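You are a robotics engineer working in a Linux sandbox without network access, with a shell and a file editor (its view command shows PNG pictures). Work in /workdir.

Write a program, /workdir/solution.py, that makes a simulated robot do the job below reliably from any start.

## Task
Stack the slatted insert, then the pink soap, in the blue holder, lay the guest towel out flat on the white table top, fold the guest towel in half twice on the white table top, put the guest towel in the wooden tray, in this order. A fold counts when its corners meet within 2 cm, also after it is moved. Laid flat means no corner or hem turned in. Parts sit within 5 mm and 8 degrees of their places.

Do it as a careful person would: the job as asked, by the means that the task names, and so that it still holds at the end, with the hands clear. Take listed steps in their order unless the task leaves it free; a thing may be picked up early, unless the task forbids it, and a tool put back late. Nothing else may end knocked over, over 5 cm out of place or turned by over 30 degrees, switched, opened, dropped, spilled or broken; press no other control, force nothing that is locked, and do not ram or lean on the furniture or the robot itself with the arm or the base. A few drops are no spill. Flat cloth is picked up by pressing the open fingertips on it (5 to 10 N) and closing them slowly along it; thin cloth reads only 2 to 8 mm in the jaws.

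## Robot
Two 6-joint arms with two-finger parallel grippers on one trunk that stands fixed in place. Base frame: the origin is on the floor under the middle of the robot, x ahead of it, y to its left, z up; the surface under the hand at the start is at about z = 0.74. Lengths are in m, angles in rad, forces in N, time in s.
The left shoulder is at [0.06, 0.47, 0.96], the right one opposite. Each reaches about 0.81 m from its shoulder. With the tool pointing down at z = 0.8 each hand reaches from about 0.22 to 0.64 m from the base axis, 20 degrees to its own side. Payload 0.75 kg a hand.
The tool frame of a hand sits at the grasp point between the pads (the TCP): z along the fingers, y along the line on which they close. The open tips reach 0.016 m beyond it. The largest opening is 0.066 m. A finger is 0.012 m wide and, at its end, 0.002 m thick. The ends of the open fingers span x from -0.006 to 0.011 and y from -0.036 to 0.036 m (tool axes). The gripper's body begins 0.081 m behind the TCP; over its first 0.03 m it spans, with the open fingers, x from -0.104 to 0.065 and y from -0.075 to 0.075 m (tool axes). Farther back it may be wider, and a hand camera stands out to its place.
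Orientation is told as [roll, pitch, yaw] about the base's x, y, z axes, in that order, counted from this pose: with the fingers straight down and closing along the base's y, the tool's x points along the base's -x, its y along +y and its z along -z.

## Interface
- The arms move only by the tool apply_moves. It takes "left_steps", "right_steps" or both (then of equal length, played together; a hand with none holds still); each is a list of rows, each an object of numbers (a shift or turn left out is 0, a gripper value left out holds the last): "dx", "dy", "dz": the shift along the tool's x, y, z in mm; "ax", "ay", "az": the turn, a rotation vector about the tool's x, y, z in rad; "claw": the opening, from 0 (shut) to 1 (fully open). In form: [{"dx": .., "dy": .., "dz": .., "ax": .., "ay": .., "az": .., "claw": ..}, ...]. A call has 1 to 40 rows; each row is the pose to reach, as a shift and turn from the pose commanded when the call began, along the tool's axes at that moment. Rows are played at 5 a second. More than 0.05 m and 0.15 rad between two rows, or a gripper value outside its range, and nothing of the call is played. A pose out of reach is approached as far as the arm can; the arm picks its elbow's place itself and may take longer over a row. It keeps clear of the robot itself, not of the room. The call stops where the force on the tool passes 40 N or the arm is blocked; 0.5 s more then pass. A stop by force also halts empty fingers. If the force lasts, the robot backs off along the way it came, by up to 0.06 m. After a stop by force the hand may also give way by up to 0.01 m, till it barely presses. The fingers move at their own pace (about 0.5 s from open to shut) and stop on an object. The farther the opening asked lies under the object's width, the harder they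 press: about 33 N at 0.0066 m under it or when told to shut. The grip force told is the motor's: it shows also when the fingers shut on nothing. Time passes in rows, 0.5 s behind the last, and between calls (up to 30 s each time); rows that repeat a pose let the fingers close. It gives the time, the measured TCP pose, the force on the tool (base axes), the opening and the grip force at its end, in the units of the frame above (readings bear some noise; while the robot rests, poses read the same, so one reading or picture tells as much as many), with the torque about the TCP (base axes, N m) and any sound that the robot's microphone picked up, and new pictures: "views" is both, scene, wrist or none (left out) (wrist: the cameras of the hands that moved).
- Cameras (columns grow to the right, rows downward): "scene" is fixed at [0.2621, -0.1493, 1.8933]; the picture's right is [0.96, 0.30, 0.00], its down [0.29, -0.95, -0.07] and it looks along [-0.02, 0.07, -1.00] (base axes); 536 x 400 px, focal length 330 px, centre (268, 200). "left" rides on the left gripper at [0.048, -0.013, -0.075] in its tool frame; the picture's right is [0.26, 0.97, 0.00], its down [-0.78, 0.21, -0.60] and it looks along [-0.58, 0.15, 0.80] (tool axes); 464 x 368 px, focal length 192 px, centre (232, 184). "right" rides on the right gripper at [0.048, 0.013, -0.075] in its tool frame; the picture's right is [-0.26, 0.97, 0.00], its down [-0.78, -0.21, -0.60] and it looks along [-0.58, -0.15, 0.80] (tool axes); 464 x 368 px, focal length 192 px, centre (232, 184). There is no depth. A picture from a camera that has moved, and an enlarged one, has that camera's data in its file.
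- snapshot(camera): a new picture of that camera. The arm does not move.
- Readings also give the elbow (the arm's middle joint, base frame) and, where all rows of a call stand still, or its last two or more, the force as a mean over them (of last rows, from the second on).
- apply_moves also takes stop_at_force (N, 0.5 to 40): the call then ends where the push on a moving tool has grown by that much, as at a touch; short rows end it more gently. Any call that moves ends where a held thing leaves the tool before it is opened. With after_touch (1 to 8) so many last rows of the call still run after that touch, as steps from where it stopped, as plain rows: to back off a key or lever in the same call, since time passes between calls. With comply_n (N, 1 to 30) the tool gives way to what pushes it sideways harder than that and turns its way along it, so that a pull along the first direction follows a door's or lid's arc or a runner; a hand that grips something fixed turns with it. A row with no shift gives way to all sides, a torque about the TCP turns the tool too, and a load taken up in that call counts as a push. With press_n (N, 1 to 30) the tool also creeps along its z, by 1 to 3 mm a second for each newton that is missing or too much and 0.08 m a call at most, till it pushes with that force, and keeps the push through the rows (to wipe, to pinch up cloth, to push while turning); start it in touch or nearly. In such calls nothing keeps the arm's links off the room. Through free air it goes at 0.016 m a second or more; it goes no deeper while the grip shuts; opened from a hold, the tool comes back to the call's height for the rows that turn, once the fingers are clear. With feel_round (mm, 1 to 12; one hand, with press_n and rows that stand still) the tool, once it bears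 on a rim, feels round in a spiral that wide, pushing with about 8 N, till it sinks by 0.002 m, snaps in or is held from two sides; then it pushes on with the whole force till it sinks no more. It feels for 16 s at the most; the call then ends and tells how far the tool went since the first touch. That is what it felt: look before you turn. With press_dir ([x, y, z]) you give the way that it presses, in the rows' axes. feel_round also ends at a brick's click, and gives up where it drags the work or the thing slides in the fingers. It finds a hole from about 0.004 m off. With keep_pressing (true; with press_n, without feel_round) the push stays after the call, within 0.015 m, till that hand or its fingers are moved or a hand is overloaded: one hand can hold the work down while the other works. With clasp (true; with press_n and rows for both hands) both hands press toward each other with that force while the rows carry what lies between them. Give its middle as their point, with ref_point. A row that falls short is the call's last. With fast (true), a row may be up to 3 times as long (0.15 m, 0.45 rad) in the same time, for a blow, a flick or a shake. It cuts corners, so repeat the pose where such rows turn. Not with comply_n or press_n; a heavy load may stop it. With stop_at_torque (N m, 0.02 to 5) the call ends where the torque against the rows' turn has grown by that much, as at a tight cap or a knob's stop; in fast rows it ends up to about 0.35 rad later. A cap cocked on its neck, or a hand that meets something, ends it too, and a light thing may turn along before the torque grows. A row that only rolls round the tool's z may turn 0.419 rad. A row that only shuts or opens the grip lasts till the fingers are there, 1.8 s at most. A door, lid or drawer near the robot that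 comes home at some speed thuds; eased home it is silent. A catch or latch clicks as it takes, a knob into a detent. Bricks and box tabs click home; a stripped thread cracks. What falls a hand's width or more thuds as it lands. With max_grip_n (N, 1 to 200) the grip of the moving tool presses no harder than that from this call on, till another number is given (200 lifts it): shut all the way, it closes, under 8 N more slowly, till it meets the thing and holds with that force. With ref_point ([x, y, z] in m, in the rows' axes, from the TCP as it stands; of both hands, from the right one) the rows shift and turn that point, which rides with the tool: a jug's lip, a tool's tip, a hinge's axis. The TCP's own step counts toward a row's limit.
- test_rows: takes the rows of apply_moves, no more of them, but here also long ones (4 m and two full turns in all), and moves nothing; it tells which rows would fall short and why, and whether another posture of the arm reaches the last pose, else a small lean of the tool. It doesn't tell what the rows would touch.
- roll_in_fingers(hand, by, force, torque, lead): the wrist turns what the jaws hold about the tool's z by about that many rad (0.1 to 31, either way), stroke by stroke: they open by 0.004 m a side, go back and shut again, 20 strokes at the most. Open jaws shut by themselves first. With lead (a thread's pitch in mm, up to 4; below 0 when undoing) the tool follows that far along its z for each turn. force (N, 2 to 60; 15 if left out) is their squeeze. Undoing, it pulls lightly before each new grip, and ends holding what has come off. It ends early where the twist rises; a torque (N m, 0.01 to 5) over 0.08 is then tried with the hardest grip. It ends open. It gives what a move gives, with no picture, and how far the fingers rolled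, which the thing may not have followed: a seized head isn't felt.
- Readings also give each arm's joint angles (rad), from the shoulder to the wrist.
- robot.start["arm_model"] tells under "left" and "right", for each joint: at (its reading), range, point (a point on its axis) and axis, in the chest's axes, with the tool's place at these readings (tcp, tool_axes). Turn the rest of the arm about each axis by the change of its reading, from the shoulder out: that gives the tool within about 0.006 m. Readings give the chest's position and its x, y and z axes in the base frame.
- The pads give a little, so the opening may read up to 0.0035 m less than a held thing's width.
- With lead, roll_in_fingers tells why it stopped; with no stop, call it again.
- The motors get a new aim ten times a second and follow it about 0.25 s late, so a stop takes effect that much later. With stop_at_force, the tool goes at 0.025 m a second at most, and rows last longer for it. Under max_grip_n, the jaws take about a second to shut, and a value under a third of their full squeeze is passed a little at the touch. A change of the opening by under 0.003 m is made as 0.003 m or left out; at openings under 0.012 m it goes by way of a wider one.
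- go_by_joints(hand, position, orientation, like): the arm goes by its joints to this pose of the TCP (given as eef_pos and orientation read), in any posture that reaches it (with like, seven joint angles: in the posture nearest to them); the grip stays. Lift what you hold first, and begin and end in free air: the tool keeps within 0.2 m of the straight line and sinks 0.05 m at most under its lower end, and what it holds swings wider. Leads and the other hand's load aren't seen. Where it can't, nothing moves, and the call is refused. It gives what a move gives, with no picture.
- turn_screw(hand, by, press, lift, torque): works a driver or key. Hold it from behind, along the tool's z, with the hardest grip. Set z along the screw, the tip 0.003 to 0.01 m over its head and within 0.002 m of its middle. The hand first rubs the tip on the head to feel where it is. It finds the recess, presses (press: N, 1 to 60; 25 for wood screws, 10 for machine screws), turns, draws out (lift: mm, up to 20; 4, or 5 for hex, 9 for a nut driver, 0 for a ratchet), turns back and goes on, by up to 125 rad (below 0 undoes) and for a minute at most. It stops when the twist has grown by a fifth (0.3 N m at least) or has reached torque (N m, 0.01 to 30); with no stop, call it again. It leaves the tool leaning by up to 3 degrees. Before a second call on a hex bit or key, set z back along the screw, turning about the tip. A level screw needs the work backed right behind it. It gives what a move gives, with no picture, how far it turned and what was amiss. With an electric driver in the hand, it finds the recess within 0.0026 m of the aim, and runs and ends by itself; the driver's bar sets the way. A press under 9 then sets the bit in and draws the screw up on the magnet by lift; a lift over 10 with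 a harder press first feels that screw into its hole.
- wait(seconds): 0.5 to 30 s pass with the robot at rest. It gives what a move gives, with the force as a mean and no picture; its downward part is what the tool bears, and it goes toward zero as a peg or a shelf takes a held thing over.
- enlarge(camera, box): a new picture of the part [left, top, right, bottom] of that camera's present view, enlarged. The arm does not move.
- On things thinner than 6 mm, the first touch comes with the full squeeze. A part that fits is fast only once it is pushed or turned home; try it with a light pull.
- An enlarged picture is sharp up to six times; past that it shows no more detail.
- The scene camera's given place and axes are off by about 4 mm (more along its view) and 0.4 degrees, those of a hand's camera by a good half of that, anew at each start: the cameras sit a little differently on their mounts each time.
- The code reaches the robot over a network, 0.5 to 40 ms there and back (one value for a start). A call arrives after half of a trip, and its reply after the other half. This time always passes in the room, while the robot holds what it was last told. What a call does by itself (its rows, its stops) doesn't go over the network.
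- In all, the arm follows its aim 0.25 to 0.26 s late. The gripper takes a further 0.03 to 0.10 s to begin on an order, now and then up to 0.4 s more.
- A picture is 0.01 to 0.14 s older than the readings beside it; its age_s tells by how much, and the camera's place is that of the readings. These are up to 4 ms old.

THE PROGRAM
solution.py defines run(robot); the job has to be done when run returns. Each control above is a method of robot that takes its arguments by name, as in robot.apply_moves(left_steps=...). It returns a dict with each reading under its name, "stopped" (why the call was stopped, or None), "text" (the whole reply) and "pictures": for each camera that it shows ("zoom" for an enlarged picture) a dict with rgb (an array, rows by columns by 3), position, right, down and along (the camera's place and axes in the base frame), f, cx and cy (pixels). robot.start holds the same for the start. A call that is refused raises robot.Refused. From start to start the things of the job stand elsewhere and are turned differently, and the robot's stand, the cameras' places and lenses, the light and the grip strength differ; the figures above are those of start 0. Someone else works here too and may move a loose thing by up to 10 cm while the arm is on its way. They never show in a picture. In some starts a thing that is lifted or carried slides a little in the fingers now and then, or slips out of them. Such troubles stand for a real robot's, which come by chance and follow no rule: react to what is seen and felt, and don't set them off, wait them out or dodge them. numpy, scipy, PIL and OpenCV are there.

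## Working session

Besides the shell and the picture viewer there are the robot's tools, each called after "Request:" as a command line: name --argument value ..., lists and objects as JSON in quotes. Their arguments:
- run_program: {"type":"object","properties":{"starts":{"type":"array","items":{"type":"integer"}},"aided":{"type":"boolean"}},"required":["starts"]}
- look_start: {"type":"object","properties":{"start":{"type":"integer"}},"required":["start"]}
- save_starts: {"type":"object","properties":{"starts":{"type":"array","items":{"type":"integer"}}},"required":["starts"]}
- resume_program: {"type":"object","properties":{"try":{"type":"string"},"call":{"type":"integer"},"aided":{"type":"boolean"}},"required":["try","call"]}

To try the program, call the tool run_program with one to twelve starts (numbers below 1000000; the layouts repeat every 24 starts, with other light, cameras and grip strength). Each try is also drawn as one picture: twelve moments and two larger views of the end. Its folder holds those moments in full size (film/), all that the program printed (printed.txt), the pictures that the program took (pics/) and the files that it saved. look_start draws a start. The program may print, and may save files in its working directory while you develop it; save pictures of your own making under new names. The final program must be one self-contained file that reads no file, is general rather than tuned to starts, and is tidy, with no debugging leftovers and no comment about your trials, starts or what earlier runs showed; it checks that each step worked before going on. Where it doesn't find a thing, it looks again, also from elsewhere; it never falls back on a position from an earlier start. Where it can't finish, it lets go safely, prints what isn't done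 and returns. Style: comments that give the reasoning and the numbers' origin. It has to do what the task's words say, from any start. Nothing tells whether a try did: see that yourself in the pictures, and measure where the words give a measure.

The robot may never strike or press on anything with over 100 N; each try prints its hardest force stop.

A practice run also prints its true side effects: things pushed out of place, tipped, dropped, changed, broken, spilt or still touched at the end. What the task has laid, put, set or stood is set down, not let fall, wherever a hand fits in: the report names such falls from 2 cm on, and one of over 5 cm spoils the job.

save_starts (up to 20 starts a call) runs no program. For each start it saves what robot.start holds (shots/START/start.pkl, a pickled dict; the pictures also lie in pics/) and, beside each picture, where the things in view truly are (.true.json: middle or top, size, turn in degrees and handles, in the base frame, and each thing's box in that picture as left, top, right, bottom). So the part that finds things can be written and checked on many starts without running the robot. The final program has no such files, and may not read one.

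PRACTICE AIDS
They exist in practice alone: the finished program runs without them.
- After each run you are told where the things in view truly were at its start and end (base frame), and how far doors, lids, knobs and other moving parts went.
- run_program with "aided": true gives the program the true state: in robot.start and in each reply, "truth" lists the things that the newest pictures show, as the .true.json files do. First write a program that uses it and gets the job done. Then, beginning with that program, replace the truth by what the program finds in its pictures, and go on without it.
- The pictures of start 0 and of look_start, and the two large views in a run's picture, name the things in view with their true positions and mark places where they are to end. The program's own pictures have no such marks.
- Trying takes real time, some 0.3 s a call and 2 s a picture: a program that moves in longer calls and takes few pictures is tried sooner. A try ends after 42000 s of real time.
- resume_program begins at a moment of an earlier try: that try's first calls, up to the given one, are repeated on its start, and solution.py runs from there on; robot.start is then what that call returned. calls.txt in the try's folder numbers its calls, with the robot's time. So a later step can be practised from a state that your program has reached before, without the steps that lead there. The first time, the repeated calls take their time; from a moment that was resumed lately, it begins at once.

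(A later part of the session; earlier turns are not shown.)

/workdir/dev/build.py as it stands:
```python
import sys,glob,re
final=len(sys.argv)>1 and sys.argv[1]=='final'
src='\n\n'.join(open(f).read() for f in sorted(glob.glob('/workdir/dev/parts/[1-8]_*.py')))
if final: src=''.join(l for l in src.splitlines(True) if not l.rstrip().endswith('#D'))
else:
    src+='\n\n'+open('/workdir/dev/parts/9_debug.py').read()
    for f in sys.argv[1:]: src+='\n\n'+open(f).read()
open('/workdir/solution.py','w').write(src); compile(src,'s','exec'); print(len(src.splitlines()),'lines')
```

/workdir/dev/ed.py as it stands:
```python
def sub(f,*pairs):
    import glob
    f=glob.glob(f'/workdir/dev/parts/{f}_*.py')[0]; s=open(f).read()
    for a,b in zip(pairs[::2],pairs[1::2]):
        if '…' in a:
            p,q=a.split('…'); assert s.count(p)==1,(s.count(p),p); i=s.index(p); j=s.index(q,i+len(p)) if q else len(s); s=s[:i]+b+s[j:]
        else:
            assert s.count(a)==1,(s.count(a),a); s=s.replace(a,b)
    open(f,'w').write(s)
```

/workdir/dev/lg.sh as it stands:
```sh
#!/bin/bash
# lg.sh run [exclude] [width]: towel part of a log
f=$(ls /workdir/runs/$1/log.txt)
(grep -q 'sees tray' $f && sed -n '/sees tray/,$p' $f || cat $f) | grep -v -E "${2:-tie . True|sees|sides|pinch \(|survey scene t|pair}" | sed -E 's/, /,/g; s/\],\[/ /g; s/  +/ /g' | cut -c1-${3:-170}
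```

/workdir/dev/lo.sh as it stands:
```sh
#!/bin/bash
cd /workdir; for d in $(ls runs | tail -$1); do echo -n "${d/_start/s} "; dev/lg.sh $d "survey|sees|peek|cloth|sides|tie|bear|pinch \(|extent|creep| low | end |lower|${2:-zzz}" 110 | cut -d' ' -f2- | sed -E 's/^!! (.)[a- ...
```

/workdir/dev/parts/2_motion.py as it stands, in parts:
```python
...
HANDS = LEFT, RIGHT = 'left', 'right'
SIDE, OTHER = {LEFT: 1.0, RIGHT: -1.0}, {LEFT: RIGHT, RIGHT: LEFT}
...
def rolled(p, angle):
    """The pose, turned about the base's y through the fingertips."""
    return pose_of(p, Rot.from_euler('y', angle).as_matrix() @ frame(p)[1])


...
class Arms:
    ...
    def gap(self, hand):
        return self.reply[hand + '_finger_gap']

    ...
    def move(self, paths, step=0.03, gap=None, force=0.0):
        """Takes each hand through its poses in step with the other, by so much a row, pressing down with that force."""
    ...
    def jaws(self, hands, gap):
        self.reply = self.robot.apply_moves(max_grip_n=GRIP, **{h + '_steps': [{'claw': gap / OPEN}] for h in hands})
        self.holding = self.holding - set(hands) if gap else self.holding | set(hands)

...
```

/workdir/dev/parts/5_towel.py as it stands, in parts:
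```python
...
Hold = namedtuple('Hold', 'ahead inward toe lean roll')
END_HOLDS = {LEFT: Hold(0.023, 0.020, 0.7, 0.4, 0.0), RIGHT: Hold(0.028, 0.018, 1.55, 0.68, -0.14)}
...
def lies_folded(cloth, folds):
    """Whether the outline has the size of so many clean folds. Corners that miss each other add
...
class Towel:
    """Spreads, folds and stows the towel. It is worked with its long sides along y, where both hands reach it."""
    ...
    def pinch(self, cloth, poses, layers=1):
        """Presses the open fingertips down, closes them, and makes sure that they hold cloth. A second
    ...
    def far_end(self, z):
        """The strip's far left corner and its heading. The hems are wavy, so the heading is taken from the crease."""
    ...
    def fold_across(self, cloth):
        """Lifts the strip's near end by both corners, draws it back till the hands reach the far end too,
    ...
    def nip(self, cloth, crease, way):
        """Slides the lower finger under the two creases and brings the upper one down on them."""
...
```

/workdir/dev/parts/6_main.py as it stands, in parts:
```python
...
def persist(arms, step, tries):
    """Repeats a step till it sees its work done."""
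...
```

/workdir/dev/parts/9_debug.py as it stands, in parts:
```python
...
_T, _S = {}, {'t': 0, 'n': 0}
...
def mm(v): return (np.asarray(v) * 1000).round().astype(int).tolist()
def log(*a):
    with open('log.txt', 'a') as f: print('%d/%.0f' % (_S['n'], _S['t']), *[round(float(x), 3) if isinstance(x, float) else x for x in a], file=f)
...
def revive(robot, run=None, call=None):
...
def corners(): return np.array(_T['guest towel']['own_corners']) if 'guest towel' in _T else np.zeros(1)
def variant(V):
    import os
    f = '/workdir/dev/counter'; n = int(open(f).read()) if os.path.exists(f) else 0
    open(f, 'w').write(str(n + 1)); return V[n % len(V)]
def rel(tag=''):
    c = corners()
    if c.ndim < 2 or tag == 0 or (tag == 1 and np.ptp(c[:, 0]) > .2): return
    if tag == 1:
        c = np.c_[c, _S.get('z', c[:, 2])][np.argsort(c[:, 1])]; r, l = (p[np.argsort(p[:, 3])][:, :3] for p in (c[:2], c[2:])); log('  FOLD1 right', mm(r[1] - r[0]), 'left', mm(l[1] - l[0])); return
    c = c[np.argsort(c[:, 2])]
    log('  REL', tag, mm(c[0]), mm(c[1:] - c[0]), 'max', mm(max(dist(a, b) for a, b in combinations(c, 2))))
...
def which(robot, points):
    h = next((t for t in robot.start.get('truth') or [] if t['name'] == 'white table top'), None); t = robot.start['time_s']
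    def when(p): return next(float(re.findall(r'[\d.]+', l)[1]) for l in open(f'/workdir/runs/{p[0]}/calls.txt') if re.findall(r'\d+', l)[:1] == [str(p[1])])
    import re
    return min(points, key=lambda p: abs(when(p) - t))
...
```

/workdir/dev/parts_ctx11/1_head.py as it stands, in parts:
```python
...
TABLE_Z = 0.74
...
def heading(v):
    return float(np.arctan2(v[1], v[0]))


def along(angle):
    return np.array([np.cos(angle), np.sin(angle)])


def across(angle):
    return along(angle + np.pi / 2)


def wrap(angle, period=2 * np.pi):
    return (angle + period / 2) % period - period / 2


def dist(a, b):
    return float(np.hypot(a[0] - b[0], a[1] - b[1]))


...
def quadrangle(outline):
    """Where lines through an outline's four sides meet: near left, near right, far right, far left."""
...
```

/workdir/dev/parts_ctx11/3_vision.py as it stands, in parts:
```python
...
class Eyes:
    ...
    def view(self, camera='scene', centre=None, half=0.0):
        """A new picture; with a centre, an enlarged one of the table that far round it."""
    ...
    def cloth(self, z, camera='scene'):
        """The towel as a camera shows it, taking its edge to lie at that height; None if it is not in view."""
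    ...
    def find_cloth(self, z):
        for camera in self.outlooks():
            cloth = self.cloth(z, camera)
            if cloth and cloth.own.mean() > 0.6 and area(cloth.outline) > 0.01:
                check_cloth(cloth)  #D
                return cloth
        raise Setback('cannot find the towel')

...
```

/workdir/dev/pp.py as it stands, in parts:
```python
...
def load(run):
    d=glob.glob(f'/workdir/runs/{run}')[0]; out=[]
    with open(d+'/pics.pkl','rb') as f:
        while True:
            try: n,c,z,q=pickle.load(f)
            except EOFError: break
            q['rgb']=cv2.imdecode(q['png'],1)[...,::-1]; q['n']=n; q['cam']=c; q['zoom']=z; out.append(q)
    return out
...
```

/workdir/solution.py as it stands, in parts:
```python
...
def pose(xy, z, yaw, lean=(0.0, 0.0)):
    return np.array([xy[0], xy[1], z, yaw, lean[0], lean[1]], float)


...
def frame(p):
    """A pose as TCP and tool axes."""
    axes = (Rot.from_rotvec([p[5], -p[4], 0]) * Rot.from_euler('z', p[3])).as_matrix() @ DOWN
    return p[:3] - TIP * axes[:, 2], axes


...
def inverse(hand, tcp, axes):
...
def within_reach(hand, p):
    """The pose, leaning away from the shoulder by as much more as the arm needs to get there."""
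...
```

```bash
cd /workdir; awk -F/ '$1>=325 && $1<=380 || $1>=480 && $1<=524' runs/245_start66/log.txt | grep -v -E 'sides|TRUE' | sed -E 's/, /,/g' | cut -c1-260; for s in 48 51 65; do grep -B3 'NOTE g' runs/245_start$s/log.txt | grep -E 'tie r|pinch' | sed -E 's/, /,/g' | cut -c1-200; done
```

```text
325/500   FOLD1 right [-1,2,16] left [6,-10,1]
325/500   size 1 [395,141] [136,141] 0.967
327/504   tie l True [5,1,10,-5,20,-3] rest [0,55] 99
328/504   tie r True [7,-1,3,11,14,-8] rest [0,1] 46
333/509   bear 2.0 [745,748] [10.9,9.7]
341/524   size 1 [391,142] [139,137] 0.934
343/527   tie l True [7,1,1,16,-8,1] rest [0,2] 49
344/527   tie r True [-2,2,1,5,4,1] rest [1,2] 53
349/533   bear 2.0 [746,752] [10.2,10.9]
351/535   pinch ('l',[320,57,743,-734,297,-268],[-2,2,3],9.2) ('r',[314,-43,743,1566,155,682],[1,-1,9],5.9)
353/541   gaps [65,0]
354/541 NOTE g65/0z788
354/541 SETBACK the pinch did not take the cloth
362/549   size 1 [390,143] [134,137] 0.938
364/553   tie l True [1,0,0,-2,0,1] rest [0,1] 40
365/553   tie r True [0,0,0,-3,1,-1] rest [0,1] 52
370/558   bear 2.0 [746,752] [9.7,11.0]
372/560   pinch ('l',[319,65,743,-770,287,-278],[-2,2,2],9.0) ('r',[313,-34,743,1530,179,681],[1,-1,9],8.0)
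374/566   gaps [61,0]
375/566 NOTE g61/0z781
375/566 SETBACK the pinch did not take the cloth
481/690   size 1 [396,146] [132,138] 0.904
483/694   tie l True [1,-1,0,1,-1,0] rest [0,1] 42
484/694   tie r True [0,0,0,-4,0,1] rest [0,1] 34
490/700   bear 2.0 [748,744] [9.0,14.2]
491/701   !! right None ["row 1 (row 1: the arm would meet the robot's body; short by 0.015 m and 0.052 rad)"] [ 0.287 -0.021  0.744  1.547  0.168  0.682] [ 0.289 -0.022  0.744  1.548  0.176  0.68 ]
492/702   !! right None ["row 1 (row 1: the arm would meet the robot's body; short by 0.018 m and 0.052 rad)"] [ 0.289 -0.022  0.744  1.548  0.176  0.68 ] [ 0.29  -0.022  0.744  1.551  0.179  0.683]
492/702   pinch ('l',[299,75,743,-753,292,-274],[-1,1,5],8.8) ('r',[287,-21,743,1547,168,682],[3,-1,1],13.1)
494/708   !! right None ["row 1 (row 1: the arm would meet the robot's body; short by 0.009 m and 0.0 rad)"] [ 0.29  -0.022  0.784  1.551  0.179  0.683] [ 0.292 -0.021  0.745  1.564  0.177  0.682]
494/708   gaps [68,547]
495/708 NOTE g68/547z770
496/709   !! right None ["row 1 (row 1: the arm would meet the robot's body; short by 0.021 m and 0.0 rad)"] [ 0.222 -0.017  0.915  1.516  0.096  0.689] [ 0.292 -0.021  0.745  1.564  0.177  0.682]
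498/709 SETBACK the strip has not come along
499/710   !! left stopped in row 3 (left hand): the force on the tool passed its limit at 59 N (the readings are from after the stop); the commanded pose is now the measured one [] [ 0.298  0.076  0.766 -0.759  0.294 -0.266] [ 0.316  0.069  0.748 -0.746  0.323
502/713   bear 2.0 [745] [12.2]
509/720   size 1 [395,143] [133,137] 0.928
511/724   tie l True [-3,1,1,-2,1,1] rest [1,2] 39
512/724   tie r True [0,0,0,0,2,-2] rest [0,1] 35
518/730   bear 5.0 [750,755] [10.3,1.7]
519/731   !! right None ["row 1 (row 1: the arm would meet the robot's body; short by 0.01 m and 0.035 rad)"] [ 0.285 -0.02   0.755  1.543  0.171  0.682] [ 0.286 -0.021  0.755  1.552  0.172  0.669]
520/732   !! right None ["row 1 (row 1: the arm would meet the robot's body; short by 0.018 m and 0.052 rad)"] [ 0.286 -0.021  0.755  1.552  0.172  0.669] [ 0.286 -0.021  0.755  1.552  0.172  0.669]
520/732   pinch ('l',[302,77,743,-757,291,-275],[-2,0,7],8.4) ('r',[285,-20,743,1543,171,682],[1,-2,12],1.6)
522/737   gaps [65,0]
523/737 NOTE g65/0z794
523/737 SETBACK the pinch did not take the cloth
272/387   pinch ('l',[302,51,743,-693,308,-256],[-2,3,2],11.5) ('r',[310,-47,743,1606,127,682],[0,-1,7],11.9)
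451/609   pinch ('l',[309,59,743,-712,303,-261],[0,0,16],9.9) ('r',[310,-38,743,1588,140,682],[0,1,13],8.7)
805/1211   pinch ('l',[306,55,743,-694,308,-256],[-2,2,6],12.2) ('r',[312,-42,743,1606,127,682],[0,-1,8],9.8)
329/467   pinch ('l',[303,50,743,-680,311,-252],[-3,2,3],10.7) ('r',[316,-49,743,1619,118,682],[2,0,10],7.1)
```

```bash
cd /workdir; cat dev/pp.py; python3 dev/pp.py 3 0.9 245s66:341z 245s66:344 245s66:354 245s66:362z 245s48:275 245s65:332
```

```text
import pickle,sys,glob,cv2,numpy as np
def load(run):
    d=glob.glob(f'/workdir/runs/{run}')[0]; out=[]
    with open(d+'/pics.pkl','rb') as f:
        while True:
            try: n,c,z,q=pickle.load(f)
            except EOFError: break
            q['rgb']=cv2.imdecode(q['png'],1)[...,::-1]; q['n']=n; q['cam']=c; q['zoom']=z; out.append(q)
    return out
def tile(ims,cols,scale,out='/workdir/m1.png'):
    ims=[cv2.resize(i,None,fx=scale,fy=scale,interpolation=cv2.INTER_AREA) for i in ims]; h=max(i.shape[0] for i in ims); w=max(i.shape[1] for i in ims)
    M=np.zeros((h*((len(ims)+cols-1)//cols),w*cols,3),np.uint8)
    for k,i in enumerate(ims): M[k//cols*h:k//cols*h+i.shape[0],k%cols*w:k%cols*w+i.shape[1]]=i
    cv2.imwrite(out,M)
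def bgr(q,tag=''):
    im=np.ascontiguousarray(q['rgb'][...,::-1]); cv2.putText(im,tag+str(q['n']),(4,24),0,.8,(0,255,255),2); return im
if __name__=='__main__':  # pp.py cols scale run:n,n,n run:n-n ...
    ims=[]
    for a in sys.argv[3:]:
        r,ns=a.split(':'); P=load(r.replace('s','_start'))
        for n in ns.split(','):
            k=n.rstrip('zw'); lo,hi=(k.split('-')*2)[:2]
            ims+=[bgr(q,r.split('s')[1]+':') for q in P if int(lo)<=q['n']<=int(hi) and (n[-1]!='z' or q['zoom']) and (n[-1]!='w' or q['cam']!='scene')]
    tile(ims,int(sys.argv[1]),float(sys.argv[2]))
```

View /workdir/m1.png

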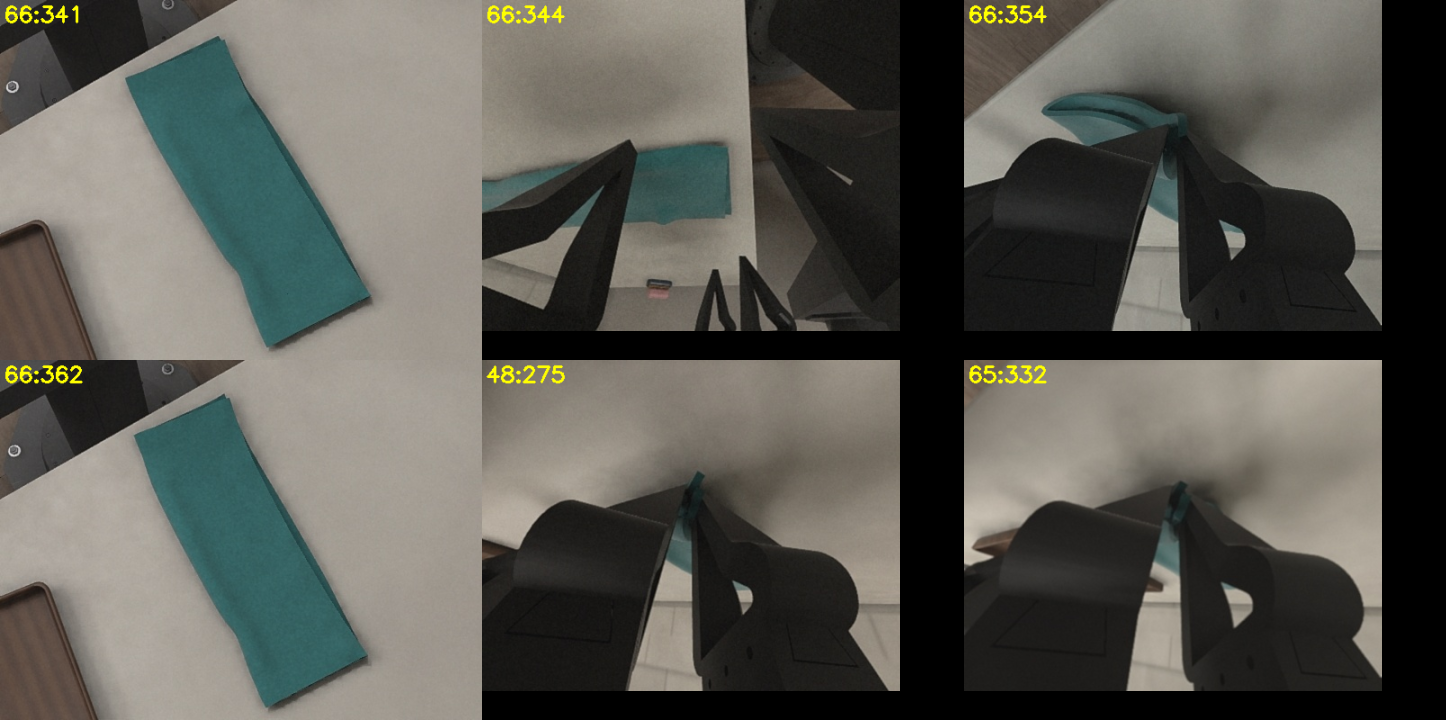

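```bash
cd /workdir; cat > dev/x22.py <<'E'
PTS = [('245_start66', 341), ('245_start66', 325), ('245_start51', 441), ('245_start48', 262), ('245_start65', 320), ('236_start1', 238), ('219_start5', 250)]
class Stop(Exception): pass
def run(robot):
    arms, eyes, towel, stack = revive(robot, *which(robot, PTS)); towel.attempts = towel.misses = 0
    v = variant(VS); log('VAR', v); END_HOLDS[RIGHT] = Hold(*v[:5])
    b = arms.bear; arms.bear = lambda h, f: b(h, v[5])
    def stop(z): raise Stop
    towel.far_end = stop; _S.pop('arms')
    with suppress(Stop, Setback): towel.fold_across(eyes.find_cloth(.75))
VS = [(.028, .018, 1.55, .68, 0, 10), (.028, .018, 1.55, .68, -.14, 16), (.040, .018, 1.55, .68, -.05, 10), (.028, .036, 1.55, .68, -.05, 10), (.018, .018, 1.55, .68, -.14, 10), (.028, .018, 1.55, .68, -.26, 10)]
E
echo 0 > dev/counter; python3 dev/build.py dev/x22.py; for s in 51 48 65; do grep -E 'size 1' runs/245_start$s/log.txt; done
```

```text
1525 lines
428/576   size 1 [399, 142] [138, 137] 0.969
442/600   size 1 [397, 142] [136, 139] 0.947
781/1178   size 1 [400, 139] [139, 137] 0.964
796/1202   size 1 [398, 139] [138, 137] 0.97
247/352   size 1 [397, 142] [131, 135] 0.933
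262/376   size 1 [397, 144] [137, 135] 0.914
305/432   size 1 [400, 147] [135, 138] 0.914
320/457   size 1 [402, 145] [138, 137] 0.922
```

Request:
resume_program --try "245_start66" --call 341 --aided true

```text
start 66: the program ran to its end; ended at 541 s after 16 calls; force stops 0; side effects: guest towel is still touched; picture: runs/246_start66/film.png
truly, at the start (base frame, m): soap holder middle [0.678, 0.416, 0.748], turned -29.0 degrees; slatted insert middle [0.546, 0.459, 0.748], turned -128.0 degrees; guest soap middle [0.574, 0.293, 0.753], turned -2.0 degrees; guest towel middle [0.373, 0.266, 0.761], its own corners [[0.387, 0.364, 0.743], [0.324, 0.246, 0.743], [0.308, 0.224, 0.784], [0.485, 0.346, 0.743]], 26% lying open; white table top top [0.62, -0.02, 0.74], turned -90.0 degrees; towel tray top [0.536, -0.34, 0.746], turned -99.0 degrees
truly, at the end (base frame, m): soap holder middle [0.605, 0.535, 0.748], turned -32.0 degrees; slatted insert middle [0.606, 0.536, 0.754], turned -32.0 degrees; guest soap middle [0.604, 0.536, 0.776], turned -32.0 degrees; guest towel middle [0.469, 0.008, 0.748], its own corners [[0.306, 0.087, 0.782], [0.667, 0.054, 0.743], [0.666, 0.054, 0.756], [0.304, 0.084, 0.778]], 48% lying open; white table top top [0.62, -0.02, 0.74], turned -90.0 degrees; towel tray top [0.536, -0.34, 0.746], turned -99.0 degrees; wooden tray middle [0.536, -0.34, 0.751], turned -99.0 degrees
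```

Request:
resume_program --try "245_start66" --call 341 --aided true

```text
start 66: the program ran to its end; ended at 544 s after 18 calls; force stops 1, the hardest at 45 N; side effects: guest towel is still touched; picture: runs/247_start66/film.png
truly, at the start (base frame, m): soap holder middle [0.678, 0.416, 0.748], turned -29.0 degrees; slatted insert middle [0.546, 0.459, 0.748], turned -128.0 degrees; guest soap middle [0.574, 0.293, 0.753], turned -2.0 degrees; guest towel middle [0.373, 0.266, 0.761], its own corners [[0.387, 0.364, 0.743], [0.324, 0.246, 0.743], [0.308, 0.224, 0.784], [0.485, 0.346, 0.743]], 26% lying open; white table top top [0.62, -0.02, 0.74], turned -90.0 degrees; towel tray top [0.536, -0.34, 0.746], turned -99.0 degrees
truly, at the end (base frame, m): soap holder middle [0.605, 0.535, 0.748], turned -32.0 degrees; slatted insert middle [0.606, 0.536, 0.754], turned -32.0 degrees; guest soap middle [0.604, 0.536, 0.776], turned -32.0 degrees; guest towel middle [0.331, 0.046, 0.799], its own corners [[0.218, 0.082, 0.942], [0.505, 0.106, 0.743], [0.505, 0.106, 0.757], [0.218, 0.077, 0.937]], 36% lying open; white table top top [0.62, -0.02, 0.74], turned -90.0 degrees; towel tray top [0.536, -0.34, 0.746], turned -99.0 degrees
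```

Request:
resume_program --try "245_start66" --call 341 --aided true

```text
start 66: the program ran to its end; ended at 543 s after 16 calls; force stops 0; side effects: guest towel is still touched; picture: runs/248_start66/film.png
truly, at the start (base frame, m): soap holder middle [0.678, 0.416, 0.748], turned -29.0 degrees; slatted insert middle [0.546, 0.459, 0.748], turned -128.0 degrees; guest soap middle [0.574, 0.293, 0.753], turned -2.0 degrees; guest towel middle [0.373, 0.266, 0.761], its own corners [[0.387, 0.364, 0.743], [0.324, 0.246, 0.743], [0.308, 0.224, 0.784], [0.485, 0.346, 0.743]], 26% lying open; white table top top [0.62, -0.02, 0.74], turned -90.0 degrees; towel tray top [0.536, -0.34, 0.746], turned -99.0 degrees
truly, at the end (base frame, m): soap holder middle [0.605, 0.535, 0.748], turned -32.0 degrees; slatted insert middle [0.606, 0.536, 0.754], turned -32.0 degrees; guest soap middle [0.604, 0.536, 0.776], turned -32.0 degrees; guest towel middle [0.467, 0.008, 0.748], its own corners [[0.301, 0.09, 0.781], [0.666, 0.052, 0.743], [0.665, 0.052, 0.756], [0.3, 0.086, 0.777]], 48% lying open; white table top top [0.62, -0.02, 0.74], turned -90.0 degrees; towel tray top [0.536, -0.34, 0.746], turned -99.0 degrees; wooden tray middle [0.536, -0.34, 0.751], turned -99.0 degrees
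```

Request:
resume_program --try "245_start66" --call 341 --aided true

```text
start 66: the program ran to its end; ended at 544 s after 18 calls; force stops 0; side effects: guest towel is still touched; picture: runs/249_start66/film.png
truly, at the start (base frame, m): soap holder middle [0.678, 0.416, 0.748], turned -29.0 degrees; slatted insert middle [0.546, 0.459, 0.748], turned -128.0 degrees; guest soap middle [0.574, 0.293, 0.753], turned -2.0 degrees; guest towel middle [0.373, 0.266, 0.761], its own corners [[0.387, 0.364, 0.743], [0.324, 0.246, 0.743], [0.308, 0.224, 0.784], [0.485, 0.346, 0.743]], 26% lying open; white table top top [0.62, -0.02, 0.74], turned -90.0 degrees; towel tray top [0.536, -0.34, 0.746], turned -99.0 degrees
truly, at the end (base frame, m): soap holder middle [0.605, 0.535, 0.748], turned -32.0 degrees; slatted insert middle [0.606, 0.536, 0.754], turned -32.0 degrees; guest soap middle [0.604, 0.536, 0.776], turned -32.0 degrees; guest towel middle [0.328, 0.011, 0.804], its own corners [[0.212, 0.091, 0.923], [0.5, 0.049, 0.743], [0.5, 0.049, 0.756], [0.22, 0.091, 0.922]], 36% lying open; white table top top [0.62, -0.02, 0.74], turned -90.0 degrees; towel tray top [0.536, -0.34, 0.746], turned -99.0 degrees
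```

Request:
resume_program --try "245_start66" --call 341 --aided true

```text
start 66: the program ran to its end; ended at 542 s after 17 calls; force stops 0; side effects: guest towel is still touched; picture: runs/250_start66/film.png
truly, at the start (base frame, m): soap holder middle [0.678, 0.416, 0.748], turned -29.0 degrees; slatted insert middle [0.546, 0.459, 0.748], turned -128.0 degrees; guest soap middle [0.574, 0.293, 0.753], turned -2.0 degrees; guest towel middle [0.373, 0.266, 0.761], its own corners [[0.387, 0.364, 0.743], [0.324, 0.246, 0.743], [0.308, 0.224, 0.784], [0.485, 0.346, 0.743]], 26% lying open; white table top top [0.62, -0.02, 0.74], turned -90.0 degrees; towel tray top [0.536, -0.34, 0.746], turned -99.0 degrees
truly, at the end (base frame, m): soap holder middle [0.605, 0.535, 0.748], turned -32.0 degrees; slatted insert middle [0.606, 0.536, 0.754], turned -32.0 degrees; guest soap middle [0.604, 0.536, 0.776], turned -32.0 degrees; guest towel middle [0.481, 0.015, 0.75], its own corners [[0.305, 0.087, 0.794], [0.68, 0.065, 0.743], [0.68, 0.065, 0.757], [0.303, 0.083, 0.788]], 48% lying open; white table top top [0.62, -0.02, 0.74], turned -90.0 degrees; towel tray top [0.536, -0.34, 0.746], turned -99.0 degrees; wooden tray middle [0.536, -0.34, 0.751], turned -99.0 degrees
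```

Request:
resume_program --try "245_start66" --call 341 --aided true

```text
start 66: the program ran to its end; ended at 536 s after 14 calls; force stops 1, the hardest at 42 N; side effects: guest towel is still touched; picture: runs/251_start66/film.png
truly, at the start (base frame, m): soap holder middle [0.678, 0.416, 0.748], turned -29.0 degrees; slatted insert middle [0.546, 0.459, 0.748], turned -128.0 degrees; guest soap middle [0.574, 0.293, 0.753], turned -2.0 degrees; guest towel middle [0.373, 0.266, 0.761], its own corners [[0.387, 0.364, 0.743], [0.324, 0.246, 0.743], [0.308, 0.224, 0.784], [0.485, 0.346, 0.743]], 26% lying open; white table top top [0.62, -0.02, 0.74], turned -90.0 degrees; towel tray top [0.536, -0.34, 0.746], turned -99.0 degrees
truly, at the end (base frame, m): soap holder middle [0.605, 0.535, 0.748], turned -32.0 degrees; slatted insert middle [0.606, 0.536, 0.754], turned -32.0 degrees; guest soap middle [0.604, 0.536, 0.776], turned -32.0 degrees; guest towel middle [0.484, 0.011, 0.746], its own corners [[0.294, 0.089, 0.746], [0.683, 0.063, 0.743], [0.683, 0.064, 0.757], [0.305, 0.092, 0.749]], 51% lying open; white table top top [0.62, -0.02, 0.74], turned -90.0 degrees; towel tray top [0.536, -0.34, 0.746], turned -99.0 degrees; wooden tray middle [0.536, -0.34, 0.751], turned -99.0 degrees
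```

```bash
cd /workdir; for d in $(ls runs | tail -6); do grep -E 'VAR|pinch \(|NOTE|!!' runs/$d/log.txt | sed -E "s/, /,/g; s/.*'r'//" | cut -c1-90 | tr '\n' ' '; echo; done
```

```text
343/525 VAR (0.028,0.018,1.55,0.68,0,10) ,[314,-43,743,1516,37,679],[1,-1,5],8.0) 357/542   !! left stopped in row 4 (right hand): the held thing left the tool; the command 357/542   !! right stopped in row 4 (right hand): the held thing left the tool; the comman 
343/525 VAR (0.028,0.018,1.55,0.68,-0.14,16) ,[314,-43,743,1566,155,682],[0,1,9],13.7) 358/542 NOTE g61/19z807 
343/525 VAR (0.04,0.018,1.55,0.68,-0.05,10) ,[326,-43,743,1534,79,680],[1,0,6],8.4) 357/543   !! left stopped in row 4 (right hand): the held thing left the tool; the command 357/543   !! right stopped in row 4 (right hand): the held thing left the tool; the comman 
343/525 VAR (0.028,0.036,1.55,0.68,-0.05,10) ,[315,-25,743,1534,79,680],[2,0,6],12.1) 358/542 NOTE g65/65z791 
343/525 VAR (0.018,0.018,1.55,0.68,-0.14,10) ,[304,-43,743,1566,155,682],[0,0,8],10.5) 358/542 NOTE g65/0z788 
343/525 VAR (0.028,0.018,1.55,0.68,-0.26,10) 349/530   !! right None ["row 5 (row 5: the arm can't take that pose from this posture; sh 355/536   !! left stopped in row 1 (right hand): the force on the tool passed its limit at 355/536   !! right stopped in row 1 (right hand): the force on the tool passed its limit a 
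```

```bash
cd /workdir/dev; cat > e.py <<'E'
from ed import sub
sub(5,'Hold(0.028, 0.018, 1.55, 0.68, -0.14)','Hold(0.028, 0.035, 1.5, 0.68, -0.05)',
"spot[0] + 0.11 * np.cos(spot[2]) - 0.60","spot[0] + 0.135 * np.cos(spot[2]) - 0.63","0.7 + s[2] / 4","0.8 + s[2] / 3","(0.11 + 0.006 * done)","(0.135 + 0.006 * done)",
"dist(spot, goal) < 0.03 and abs(spot[2]) < 0.12","-0.012 < spot[0] - goal[0] and np.all(abs(spot - goal) < [0.04, 0.025, 0.12])","np.array([0.48, self.lane","np.array([0.485, self.lane")
E
python3 e.py; cd ..; cat > dev/x22.py <<'E'
PTS = [('245_start66', 341), ('245_start66', 325), ('245_start51', 428), ('245_start48', 247), ('245_start65', 305), ('236_start1', 223), ('155_start5', 231)]
def run(robot):
    arms, eyes, towel, stack = revive(robot, *which(robot, PTS)); towel.attempts = towel.misses = 0
    if not hasattr(towel, 'lane'): towel.lane, towel.facing = 0, -1.57
    v = variant(VS); log('VAR', v); END_HOLDS.update({h: Hold(*p) for h, p in v.items()})
    for k in range(3):
        if towel.folds == 1: persist(arms, towel.step, 1)
    c = eyes.find_cloth(.755); rel(2); lies_folded(c, 2)
VS = [{}]
E
python3 dev/build.py dev/x22.py
```

```text
1524 lines
```

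Request:
resume_program --try "245_start66" --call 325 --aided true

```text
start 66: the program ran to its end; ended at 559 s after 44 calls; force stops 0; side effects: none; picture: runs/252_start66/film.png
truly, at the start (base frame, m): soap holder middle [0.678, 0.416, 0.748], turned -29.0 degrees; slatted insert middle [0.546, 0.459, 0.748], turned -128.0 degrees; guest soap middle [0.574, 0.293, 0.753], turned -2.0 degrees; guest towel middle [0.373, 0.266, 0.761], its own corners [[0.387, 0.364, 0.743], [0.324, 0.246, 0.743], [0.308, 0.224, 0.784], [0.485, 0.346, 0.743]], 26% lying open; white table top top [0.62, -0.02, 0.74], turned -90.0 degrees; towel tray top [0.536, -0.34, 0.746], turned -99.0 degrees
truly, at the end (base frame, m): soap holder middle [0.605, 0.535, 0.748], turned -32.0 degrees; slatted insert middle [0.606, 0.536, 0.754], turned -32.0 degrees; guest soap middle [0.604, 0.536, 0.776], turned -32.0 degrees; guest towel middle [0.405, 0.001, 0.753], its own corners [[0.415, 0.06, 0.77], [0.502, 0.052, 0.743], [0.502, 0.051, 0.749], [0.52, 0.059, 0.75]], 27% lying open; white table top top [0.62, -0.02, 0.74], turned -90.0 degrees; towel tray top [0.536, -0.34, 0.746], turned -99.0 degrees
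```

Request:
resume_program --try "236_start1" --call 223 --aided true

```text
start 1: the program ran to its end; ended at 368 s after 38 calls; force stops 0; side effects: none; picture: runs/253_start1/film.png
truly, at the start (base frame, m): soap holder middle [0.607, 0.377, 0.748], turned -10.0 degrees; slatted insert middle [0.487, 0.048, 0.748], turned 59.0 degrees; guest soap middle [0.547, 0.273, 0.753], turned -18.0 degrees; guest towel middle [0.348, 0.312, 0.758], its own corners [[0.358, 0.41, 0.743], [0.3, 0.293, 0.743], [0.268, 0.207, 0.756], [0.443, 0.414, 0.743]], 34% lying open; white table top top [0.57, 0.03, 0.74], turned -90.0 degrees; towel tray top [0.477, -0.329, 0.746], turned -116.0 degrees; wooden tray middle [0.477, -0.329, 0.751], turned -116.0 degrees
truly, at the end (base frame, m): soap holder middle [0.609, 0.385, 0.748], turned -10.0 degrees; slatted insert middle [0.607, 0.384, 0.754], turned -10.0 degrees; guest soap middle [0.608, 0.386, 0.776], turned -11.0 degrees; guest towel middle [0.391, 0.254, 0.752], its own corners [[0.404, 0.448, 0.744], [0.296, 0.12, 0.745], [0.316, 0.148, 0.743], [0.403, 0.448, 0.752]], 41% lying open; white table top top [0.57, 0.03, 0.74], turned -90.0 degrees; towel tray top [0.474, -0.333, 0.746], turned -114.0 degrees
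```

Request:
resume_program --try "245_start51" --call 428 --aided true

```text
start 51: the program ran to its end; ended at 635 s after 43 calls; force stops 0; side effects: none; picture: runs/254_start51/film.png
truly, at the start (base frame, m): soap holder middle [0.629, 0.221, 0.748], turned -28.0 degrees; slatted insert middle [0.513, 0.506, 0.748], turned 166.0 degrees; guest soap middle [0.664, 0.379, 0.753], turned 119.0 degrees; guest towel middle [0.306, 0.349, 0.761], its own corners [[0.305, 0.44, 0.743], [0.262, 0.318, 0.743], [0.317, 0.212, 0.743], [0.381, 0.451, 0.743]], 28% lying open; white table top top [0.57, 0.03, 0.74], turned -90.0 degrees; towel tray top [0.564, -0.248, 0.746], turned -107.0 degrees
truly, at the end (base frame, m): soap holder middle [0.563, 0.411, 0.748], turned -10.0 degrees; slatted insert middle [0.563, 0.408, 0.754], turned 170.0 degrees; guest soap middle [0.563, 0.408, 0.776], turned 170.0 degrees; guest towel middle [0.407, -0.011, 0.753], its own corners [[0.507, 0.045, 0.745], [0.51, 0.039, 0.762], [0.515, 0.039, 0.754], [0.51, 0.038, 0.748]], 26% lying open; white table top top [0.57, 0.03, 0.74], turned -90.0 degrees; towel tray top [0.564, -0.248, 0.746], turned -107.0 degrees
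```

```bash
cd /workdir; dev/lo.sh 3 gaps; cat dev/lv.py; python3 dev/lv.py 3 3 .8 3,-1
```

```text
252s66 VAR ;F [-1,2,16] [6,-10,1];size 1 [396,141] [136,141] 0.967;size 1 [392,142] [138,136] 0.941;NOTE g65/91z794;Q [[0,-1,6 18,7,7 -87,8,27]] max 105;size 2 [210,150] [144,148] 0.911;
253s1 VAR ;F [5,-3,27] [-21,22,0];size 1 [399,149] [129,144] 0.903;size 1 [398,147] [138,124] 0.89;NOTE REDO;span (385,[409,56],1760);Q [[88,300,1 -20,-28,2 87,300,9]] max 345;size 2 [402,162] [77,47] 0.648;
254s51 VAR ;F [-6,-3,6] [-7,-11,4];size 1 [400,142] [138,137] 0.968;size 1 [398,142] [136,138] 0.953;NOTE g56/76z787;Q [[3,-7,3 8,-6,9 3,-6,17]] max 10;size 2 [199,141] [140,139] 0.964;
"lv.py n cols scale idx,idx : chosen wrist/zoom pictures of the last n runs"
import sys,os; sys.path.insert(0,'/workdir/dev'); from pp import *
ims=[]
for r in sorted(os.listdir('/workdir/runs'))[-int(sys.argv[1]):]:
    P=[q for q in load(r) if q['cam']!='scene' or q['zoom']]
    ims+=[cv2.resize(bgr(P[max(-len(P),min(int(i),len(P)-1))],r[:3]+' '),(400,350)) for i in sys.argv[4].split(',')]
tile(ims,int(sys.argv[2]),float(sys.argv[3]))
```

View /workdir/m1.png

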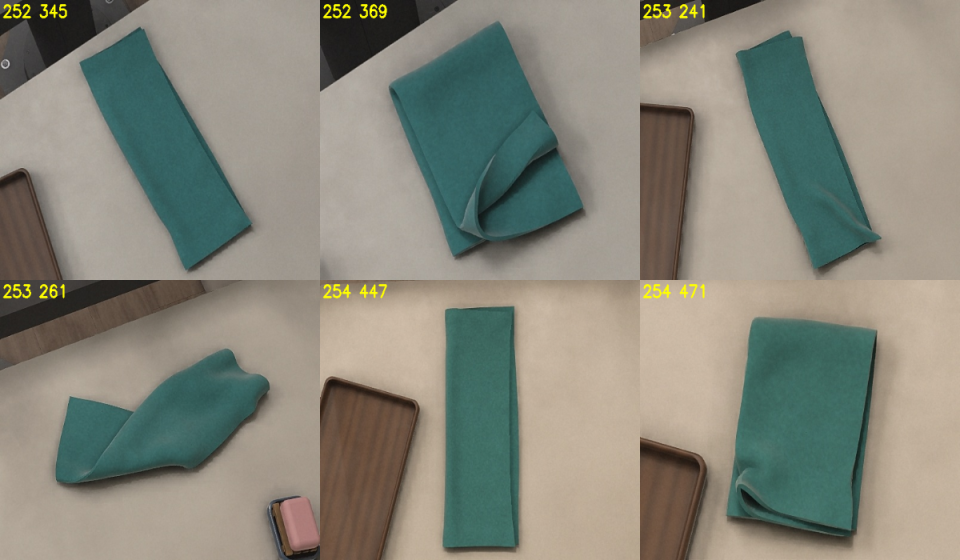

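```bash
cd /workdir; python3 dev/pp.py 4 0.55 245s48:286z,338z 245s51:465z,529z,819z 245s65:343z,408z; cat > dev/t31.py <<'E'
import sys,pickle; sys.path.insert(0,'/workdir')
from solution import *
m=pickle.load(open('/workdir/shots/0/start.pkl','rb'))['arm_model']['right']; print([np.round(j['range'],2).tolist() for j in (m['joints'] if 'joints' in m else [v for v in m.values() if isinstance(v,dict)])])
def q(h,p):
    w=within_reach(h,p); j=inverse(h,*frame(w)); return '%.2f/%.1f/%.1f%s'%(j[4],j[3],j[5],'' if np.allclose(w,p) else '(+%.2f)'%np.linalg.norm(w-p))
for y0 in (np.pi,0):
  for yc in (0,.07,.14):
    print(y0,yc,*[q(RIGHT,pose([x,yc-.05],z,y0-r,[0,l])) for x,z,r,l in [(.32,.81,0,.2),(.32,.76,0,.9),(.31,.87,.9,1.4),(.25,.91,1.2,1.4),(.31,.895,1.7,1.4),(.39,.85,2.4,1.3),(.5,.77,3,1.)]])
E
python3 dev/t31.py
```

```text
[]
3.141592653589793 0 0.83/0.2/-2.3 0.65/1.9/2.1 1.16/2.2/2.8 1.10/2.3/3.1 1.12/2.1/-2.6 1.04/1.9/-1.8 0.85/1.4/-0.7
3.141592653589793 0.07 0.98/0.1/-2.2 0.54/1.9/2.3 1.04/2.3/2.9 0.98/2.4/3.1 1.00/2.2/-2.6 0.93/2.0/-1.7 0.79/1.3/-0.5
3.141592653589793 0.14 1.21/0.1/-2.1 0.45/1.7/2.6 0.90/2.3/2.9 0.84/2.5/-3.1 0.86/2.3/-2.5 0.80/2.0/-1.5 0.78/1.1/-0.1
0 0 0.83/0.2/0.9 0.65/1.9/-1.0 1.16/2.2/-0.3 1.10/2.3/-0.1 1.12/2.1/0.5 1.04/1.9/1.4 0.85/1.4/2.5
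0 0.07 0.98/0.1/1.0 0.54/1.9/-0.8 1.04/2.3/-0.3 0.98/2.4/-0.0 1.00/2.2/0.6 0.93/2.0/1.5 0.79/1.3/2.7
0 0.14 1.21/0.1/1.1 0.45/1.7/-0.5 0.90/2.3/-0.2 0.84/2.5/0.0 0.86/2.3/0.7 0.80/2.0/1.6 0.78/1.1/3.0
```

View /workdir/m1.png

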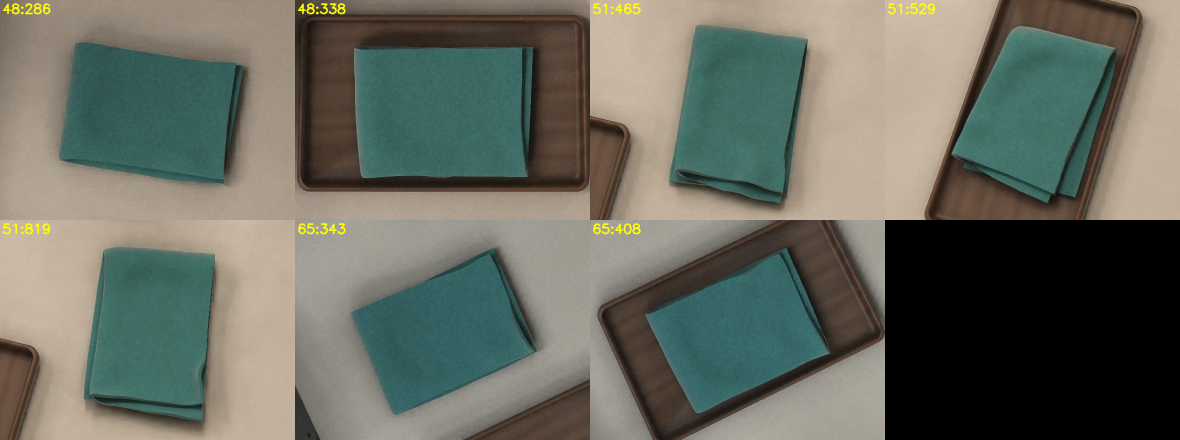

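```bash
cd /workdir; cd dev; cat > e.py <<'E'
from ed import sub
sub(5,'def nip(self, cloth, crease, way):','def nip(self, cloth, crease, way):',"if arms.gap(RIGHT) > 0.0075:","if arms.gap(RIGHT) > 0.005 * self.folds - 0.0025:","did not take all four layers","did not take all layers",
"x - 0.003 * SIDE[h]","x + 0.008 * (h == RIGHT) - 0.002","all(0.126 < end","all(0.120 < end")
E
python3 e.py; cd ..; cat > dev/x23.py <<'E'
PTS = [('252_start66', 345), ('254_start51', 447), ('253_start1', 241), ('245_start66', 325), ('245_start51', 428), ('245_start48', 247), ('245_start65', 305), ('236_start1', 223), ('155_start5', 231)]
def fold2(self, cloth):
    arms, (near_left, near_right, far_right, far_left) = self.arms, quadrangle(cloth.outline)
    end, way = {LEFT: near_left, RIGHT: near_right}, heading(far_left + far_right - near_left - near_right)
    c = corners(); order = np.argsort(c[:, 0]); B1, T1 = order[:2][np.argsort(c[order[:2], 2])]; B0, T0 = order[2:][np.argsort(c[order[2:], 2])]
    def show(tag): c = corners(); log(tag, 'mean', mm((c[T1] + c[B1] - c[T0] - c[B0]) / 2), 'T-B', mm(c[T1] - c[B1]), 'max', mm(max(dist(a, b) for a, b in combinations(c, 2))))
    _S['show'] = show; log('F', mm(c[T0] - c[B0])[:2], mm(c[T1] - c[B1])[:2])
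    def left(ahead, z, turned=0.0, wider=0.0):
        p = rolled(pose(end[LEFT] + along(way) * ahead + across(way) * (wider - .02), z, way - .7, along(way - .7) * .4), .85 * turned)
        return p - [0, 0, 0, 0, 0, .3 * turned]
    def right(ahead, z, roll, lean, wider=0.0):
        return pose(end[RIGHT] + along(way) * ahead + across(way) * (V['in'] - wider), z, way - roll, across(way) * lean)
    self.nip(cloth, near_right + along(way) * V['a'], way + np.pi / 2)
    self.pinch(cloth, {LEFT: left(.023, TABLE_Z + .003)}, layers=2)
    back = .24 - near_left[0]
    arms.move({LEFT: [left(.023, .79), left(.02, .87), left(back, .915, .1)], RIGHT: [right(V['a'], .79, 0, 1.1), right(.02, .87, .9, 1.4), right(back, .915, 1.2, 1.4)]}, step=.02)
    corner, way = self.far_end(cloth.z)
    log('  end', mm(corner), way, mm([arms.gap(h) * 10 for h in HANDS]))
    end = {LEFT: corner + across(way) * 0.009, RIGHT: corner - across(way) * dist(near_left, near_right)}
    arms.move({LEFT: [left(-.21, .895, .5), left(-.13, .85, .85), left(-V['short'], .785, 1.0)], RIGHT: [right(-.21, .895, 1.7, 1.4), right(-.12, .85, 2.3, 1.3), right(-V['rs'], V['z'], V['roll'], 1.05)]}, step=0.02)
    self.eyes.view('scene', arms.aim[LEFT] / 2 + arms.aim[RIGHT] / 2, .2)
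    arms.jaws(HANDS, 0.04)
    self.folds, self.facing = 2, 0.0
    arms.move({LEFT: [left(0, .80, .8, .01), left(0, .85, .5, .03)], RIGHT: [right(-V['rs'], V['z'] + .015, V['roll'], 1.05, .04), right(-V['rs'], .85, V['roll'], .9, .06)]}, step=0.012)
    arms.move({RIGHT: right(-.1, .90, 0, .3, .1)})
Towel.fold_across = fold2
V = {'in': .014, 'a': .022, 'short': .042, 'rs': .028, 'z': .775, 'roll': 2.9}
def run(robot):
    arms, eyes, towel, stack = revive(robot, *which(robot, PTS)); towel.attempts = towel.misses = 0
    if not hasattr(towel, 'lane'): towel.lane, towel.facing = 0, -1.57
    t = towel.tray; axis = wrap(t[2], np.pi); towel.lane = max(0.02, t[1] + (0.33 + (0.40 - t[0]) * np.sin(axis)) / np.cos(axis))
    v = variant(VS); log('VAR', v, towel.lane); V.update(v)
    for k in range(2):
        if towel.folds == 1: persist(arms, towel.step, 1)
    c = eyes.find_cloth(.755); _S['show']('Q'); lies_folded(c, 2)
VS = [{}]
E
python3 dev/build.py dev/x23.py
```

```text
1551 lines
```

Request:
resume_program --try "245_start66" --call 325 --aided true

```text
start 66: the program crashed; ended at 565 s after 52 calls; force stops 0; side effects: guest towel is still touched; picture: runs/255_start66/film.png
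truly, at the start (base frame, m): soap holder middle [0.678, 0.416, 0.748], turned -29.0 degrees; slatted insert middle [0.546, 0.459, 0.748], turned -128.0 degrees; guest soap middle [0.574, 0.293, 0.753], turned -2.0 degrees; guest towel middle [0.373, 0.266, 0.761], its own corners [[0.387, 0.364, 0.743], [0.324, 0.246, 0.743], [0.308, 0.224, 0.784], [0.485, 0.346, 0.743]], 26% lying open; white table top top [0.62, -0.02, 0.74], turned -90.0 degrees; towel tray top [0.536, -0.34, 0.746], turned -99.0 degrees
truly, at the end (base frame, m): soap holder middle [0.605, 0.535, 0.748], turned -32.0 degrees; slatted insert middle [0.606, 0.536, 0.754], turned -32.0 degrees; guest soap middle [0.604, 0.536, 0.776], turned -32.0 degrees; guest towel middle [0.476, 0.028, 0.752], its own corners [[0.285, 0.1, 0.786], [0.672, 0.089, 0.743], [0.671, 0.089, 0.756], [0.295, 0.101, 0.793]], 49% lying open; white table top top [0.62, -0.02, 0.74], turned -90.0 degrees; towel tray top [0.536, -0.34, 0.746], turned -99.0 degrees; wooden tray middle [0.536, -0.34, 0.751], turned -99.0 degrees
Traceback (most recent call last):
  File "solution.py", line 1549, in run
    if towel.folds == 1: persist(arms, towel.step, 1)
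                         ~~~~~~~^^^^^^^^^^^^^^^^^^^^^
  File "solution.py", line 1411, in persist
    if step():
       ~~~~^^
  File "solution.py", line 1372, in step
    self.fold_across(cloth)
    ~~~~~~~~~~~~~~~~^^^^^^^
  File "solution.py", line 1529, in fold2
    self.pinch(cloth, {LEFT: left(.023, TABLE_Z + .003)}, layers=2)
    ~~~~~~~~~~^^^^^^^^^^^^^^^^^^^^^^^^^^^^^^^^^^^^^^^^^^^^^^^^^^^^^
  File "solution.py", line 1057, in pinch
    if layers == 2: self.eyes.view(LEFT); log('NOTE', 'g%d/%d' % tuple(mm([arms.gap(h) * 10 for h in poses])) + 'z%d' % mm(np.sort(corners()[..., -1].ravel())[-2:][0]))  #D
                                                      ~~~~~~~~~^~~~~~~~~~~~~~~~~~~~~~~~~~~~~~~~~~~~~~~~~~~~~~
TypeError: not enough arguments for format string
```

Request:
resume_program --try "245_start51" --call 428 --aided true

```text
start 51: the program crashed; ended at 621 s after 34 calls; force stops 0; side effects: none; picture: runs/256_start51/film.png
truly, at the start (base frame, m): soap holder middle [0.629, 0.221, 0.748], turned -28.0 degrees; slatted insert middle [0.513, 0.506, 0.748], turned 166.0 degrees; guest soap middle [0.664, 0.379, 0.753], turned 119.0 degrees; guest towel middle [0.306, 0.349, 0.761], its own corners [[0.305, 0.44, 0.743], [0.262, 0.318, 0.743], [0.317, 0.212, 0.743], [0.381, 0.451, 0.743]], 28% lying open; white table top top [0.57, 0.03, 0.74], turned -90.0 degrees; towel tray top [0.564, -0.248, 0.746], turned -107.0 degrees
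truly, at the end (base frame, m): soap holder middle [0.563, 0.411, 0.748], turned -10.0 degrees; slatted insert middle [0.563, 0.408, 0.754], turned 170.0 degrees; guest soap middle [0.563, 0.408, 0.776], turned 170.0 degrees; guest towel middle [0.444, 0.125, 0.746], its own corners [[0.647, 0.086, 0.745], [0.3, 0.281, 0.745], [0.306, 0.27, 0.749], [0.647, 0.079, 0.751]], 52% lying open; white table top top [0.57, 0.03, 0.74], turned -90.0 degrees; towel tray top [0.564, -0.248, 0.746], turned -107.0 degrees
Traceback (most recent call last):
  File "solution.py", line 1550, in run
    c = eyes.find_cloth(.755); _S['show']('Q'); lies_folded(c, 2)
                               ~~^^^^^^^^
KeyError: 'show'
```

```bash
cd /workdir; dev/lo.sh 2 'gaps|size'; python3 dev/lv.py 2 4 .8 -4,-3,-2,-1
```

```text
255s66 VAR  0.02;F [-1,2,16] [6,-10,1];reanchor [-8,-13,-1,32,-13,-7];F [0,0] [9,2];nip 4.6;
256s51 VAR  0.156;F [-6,-3,6] [-7,-11,4];reanchor [-41,-145,14,434,-129,-41];reanchor [-41,-137,14,419,-123,-52];
```

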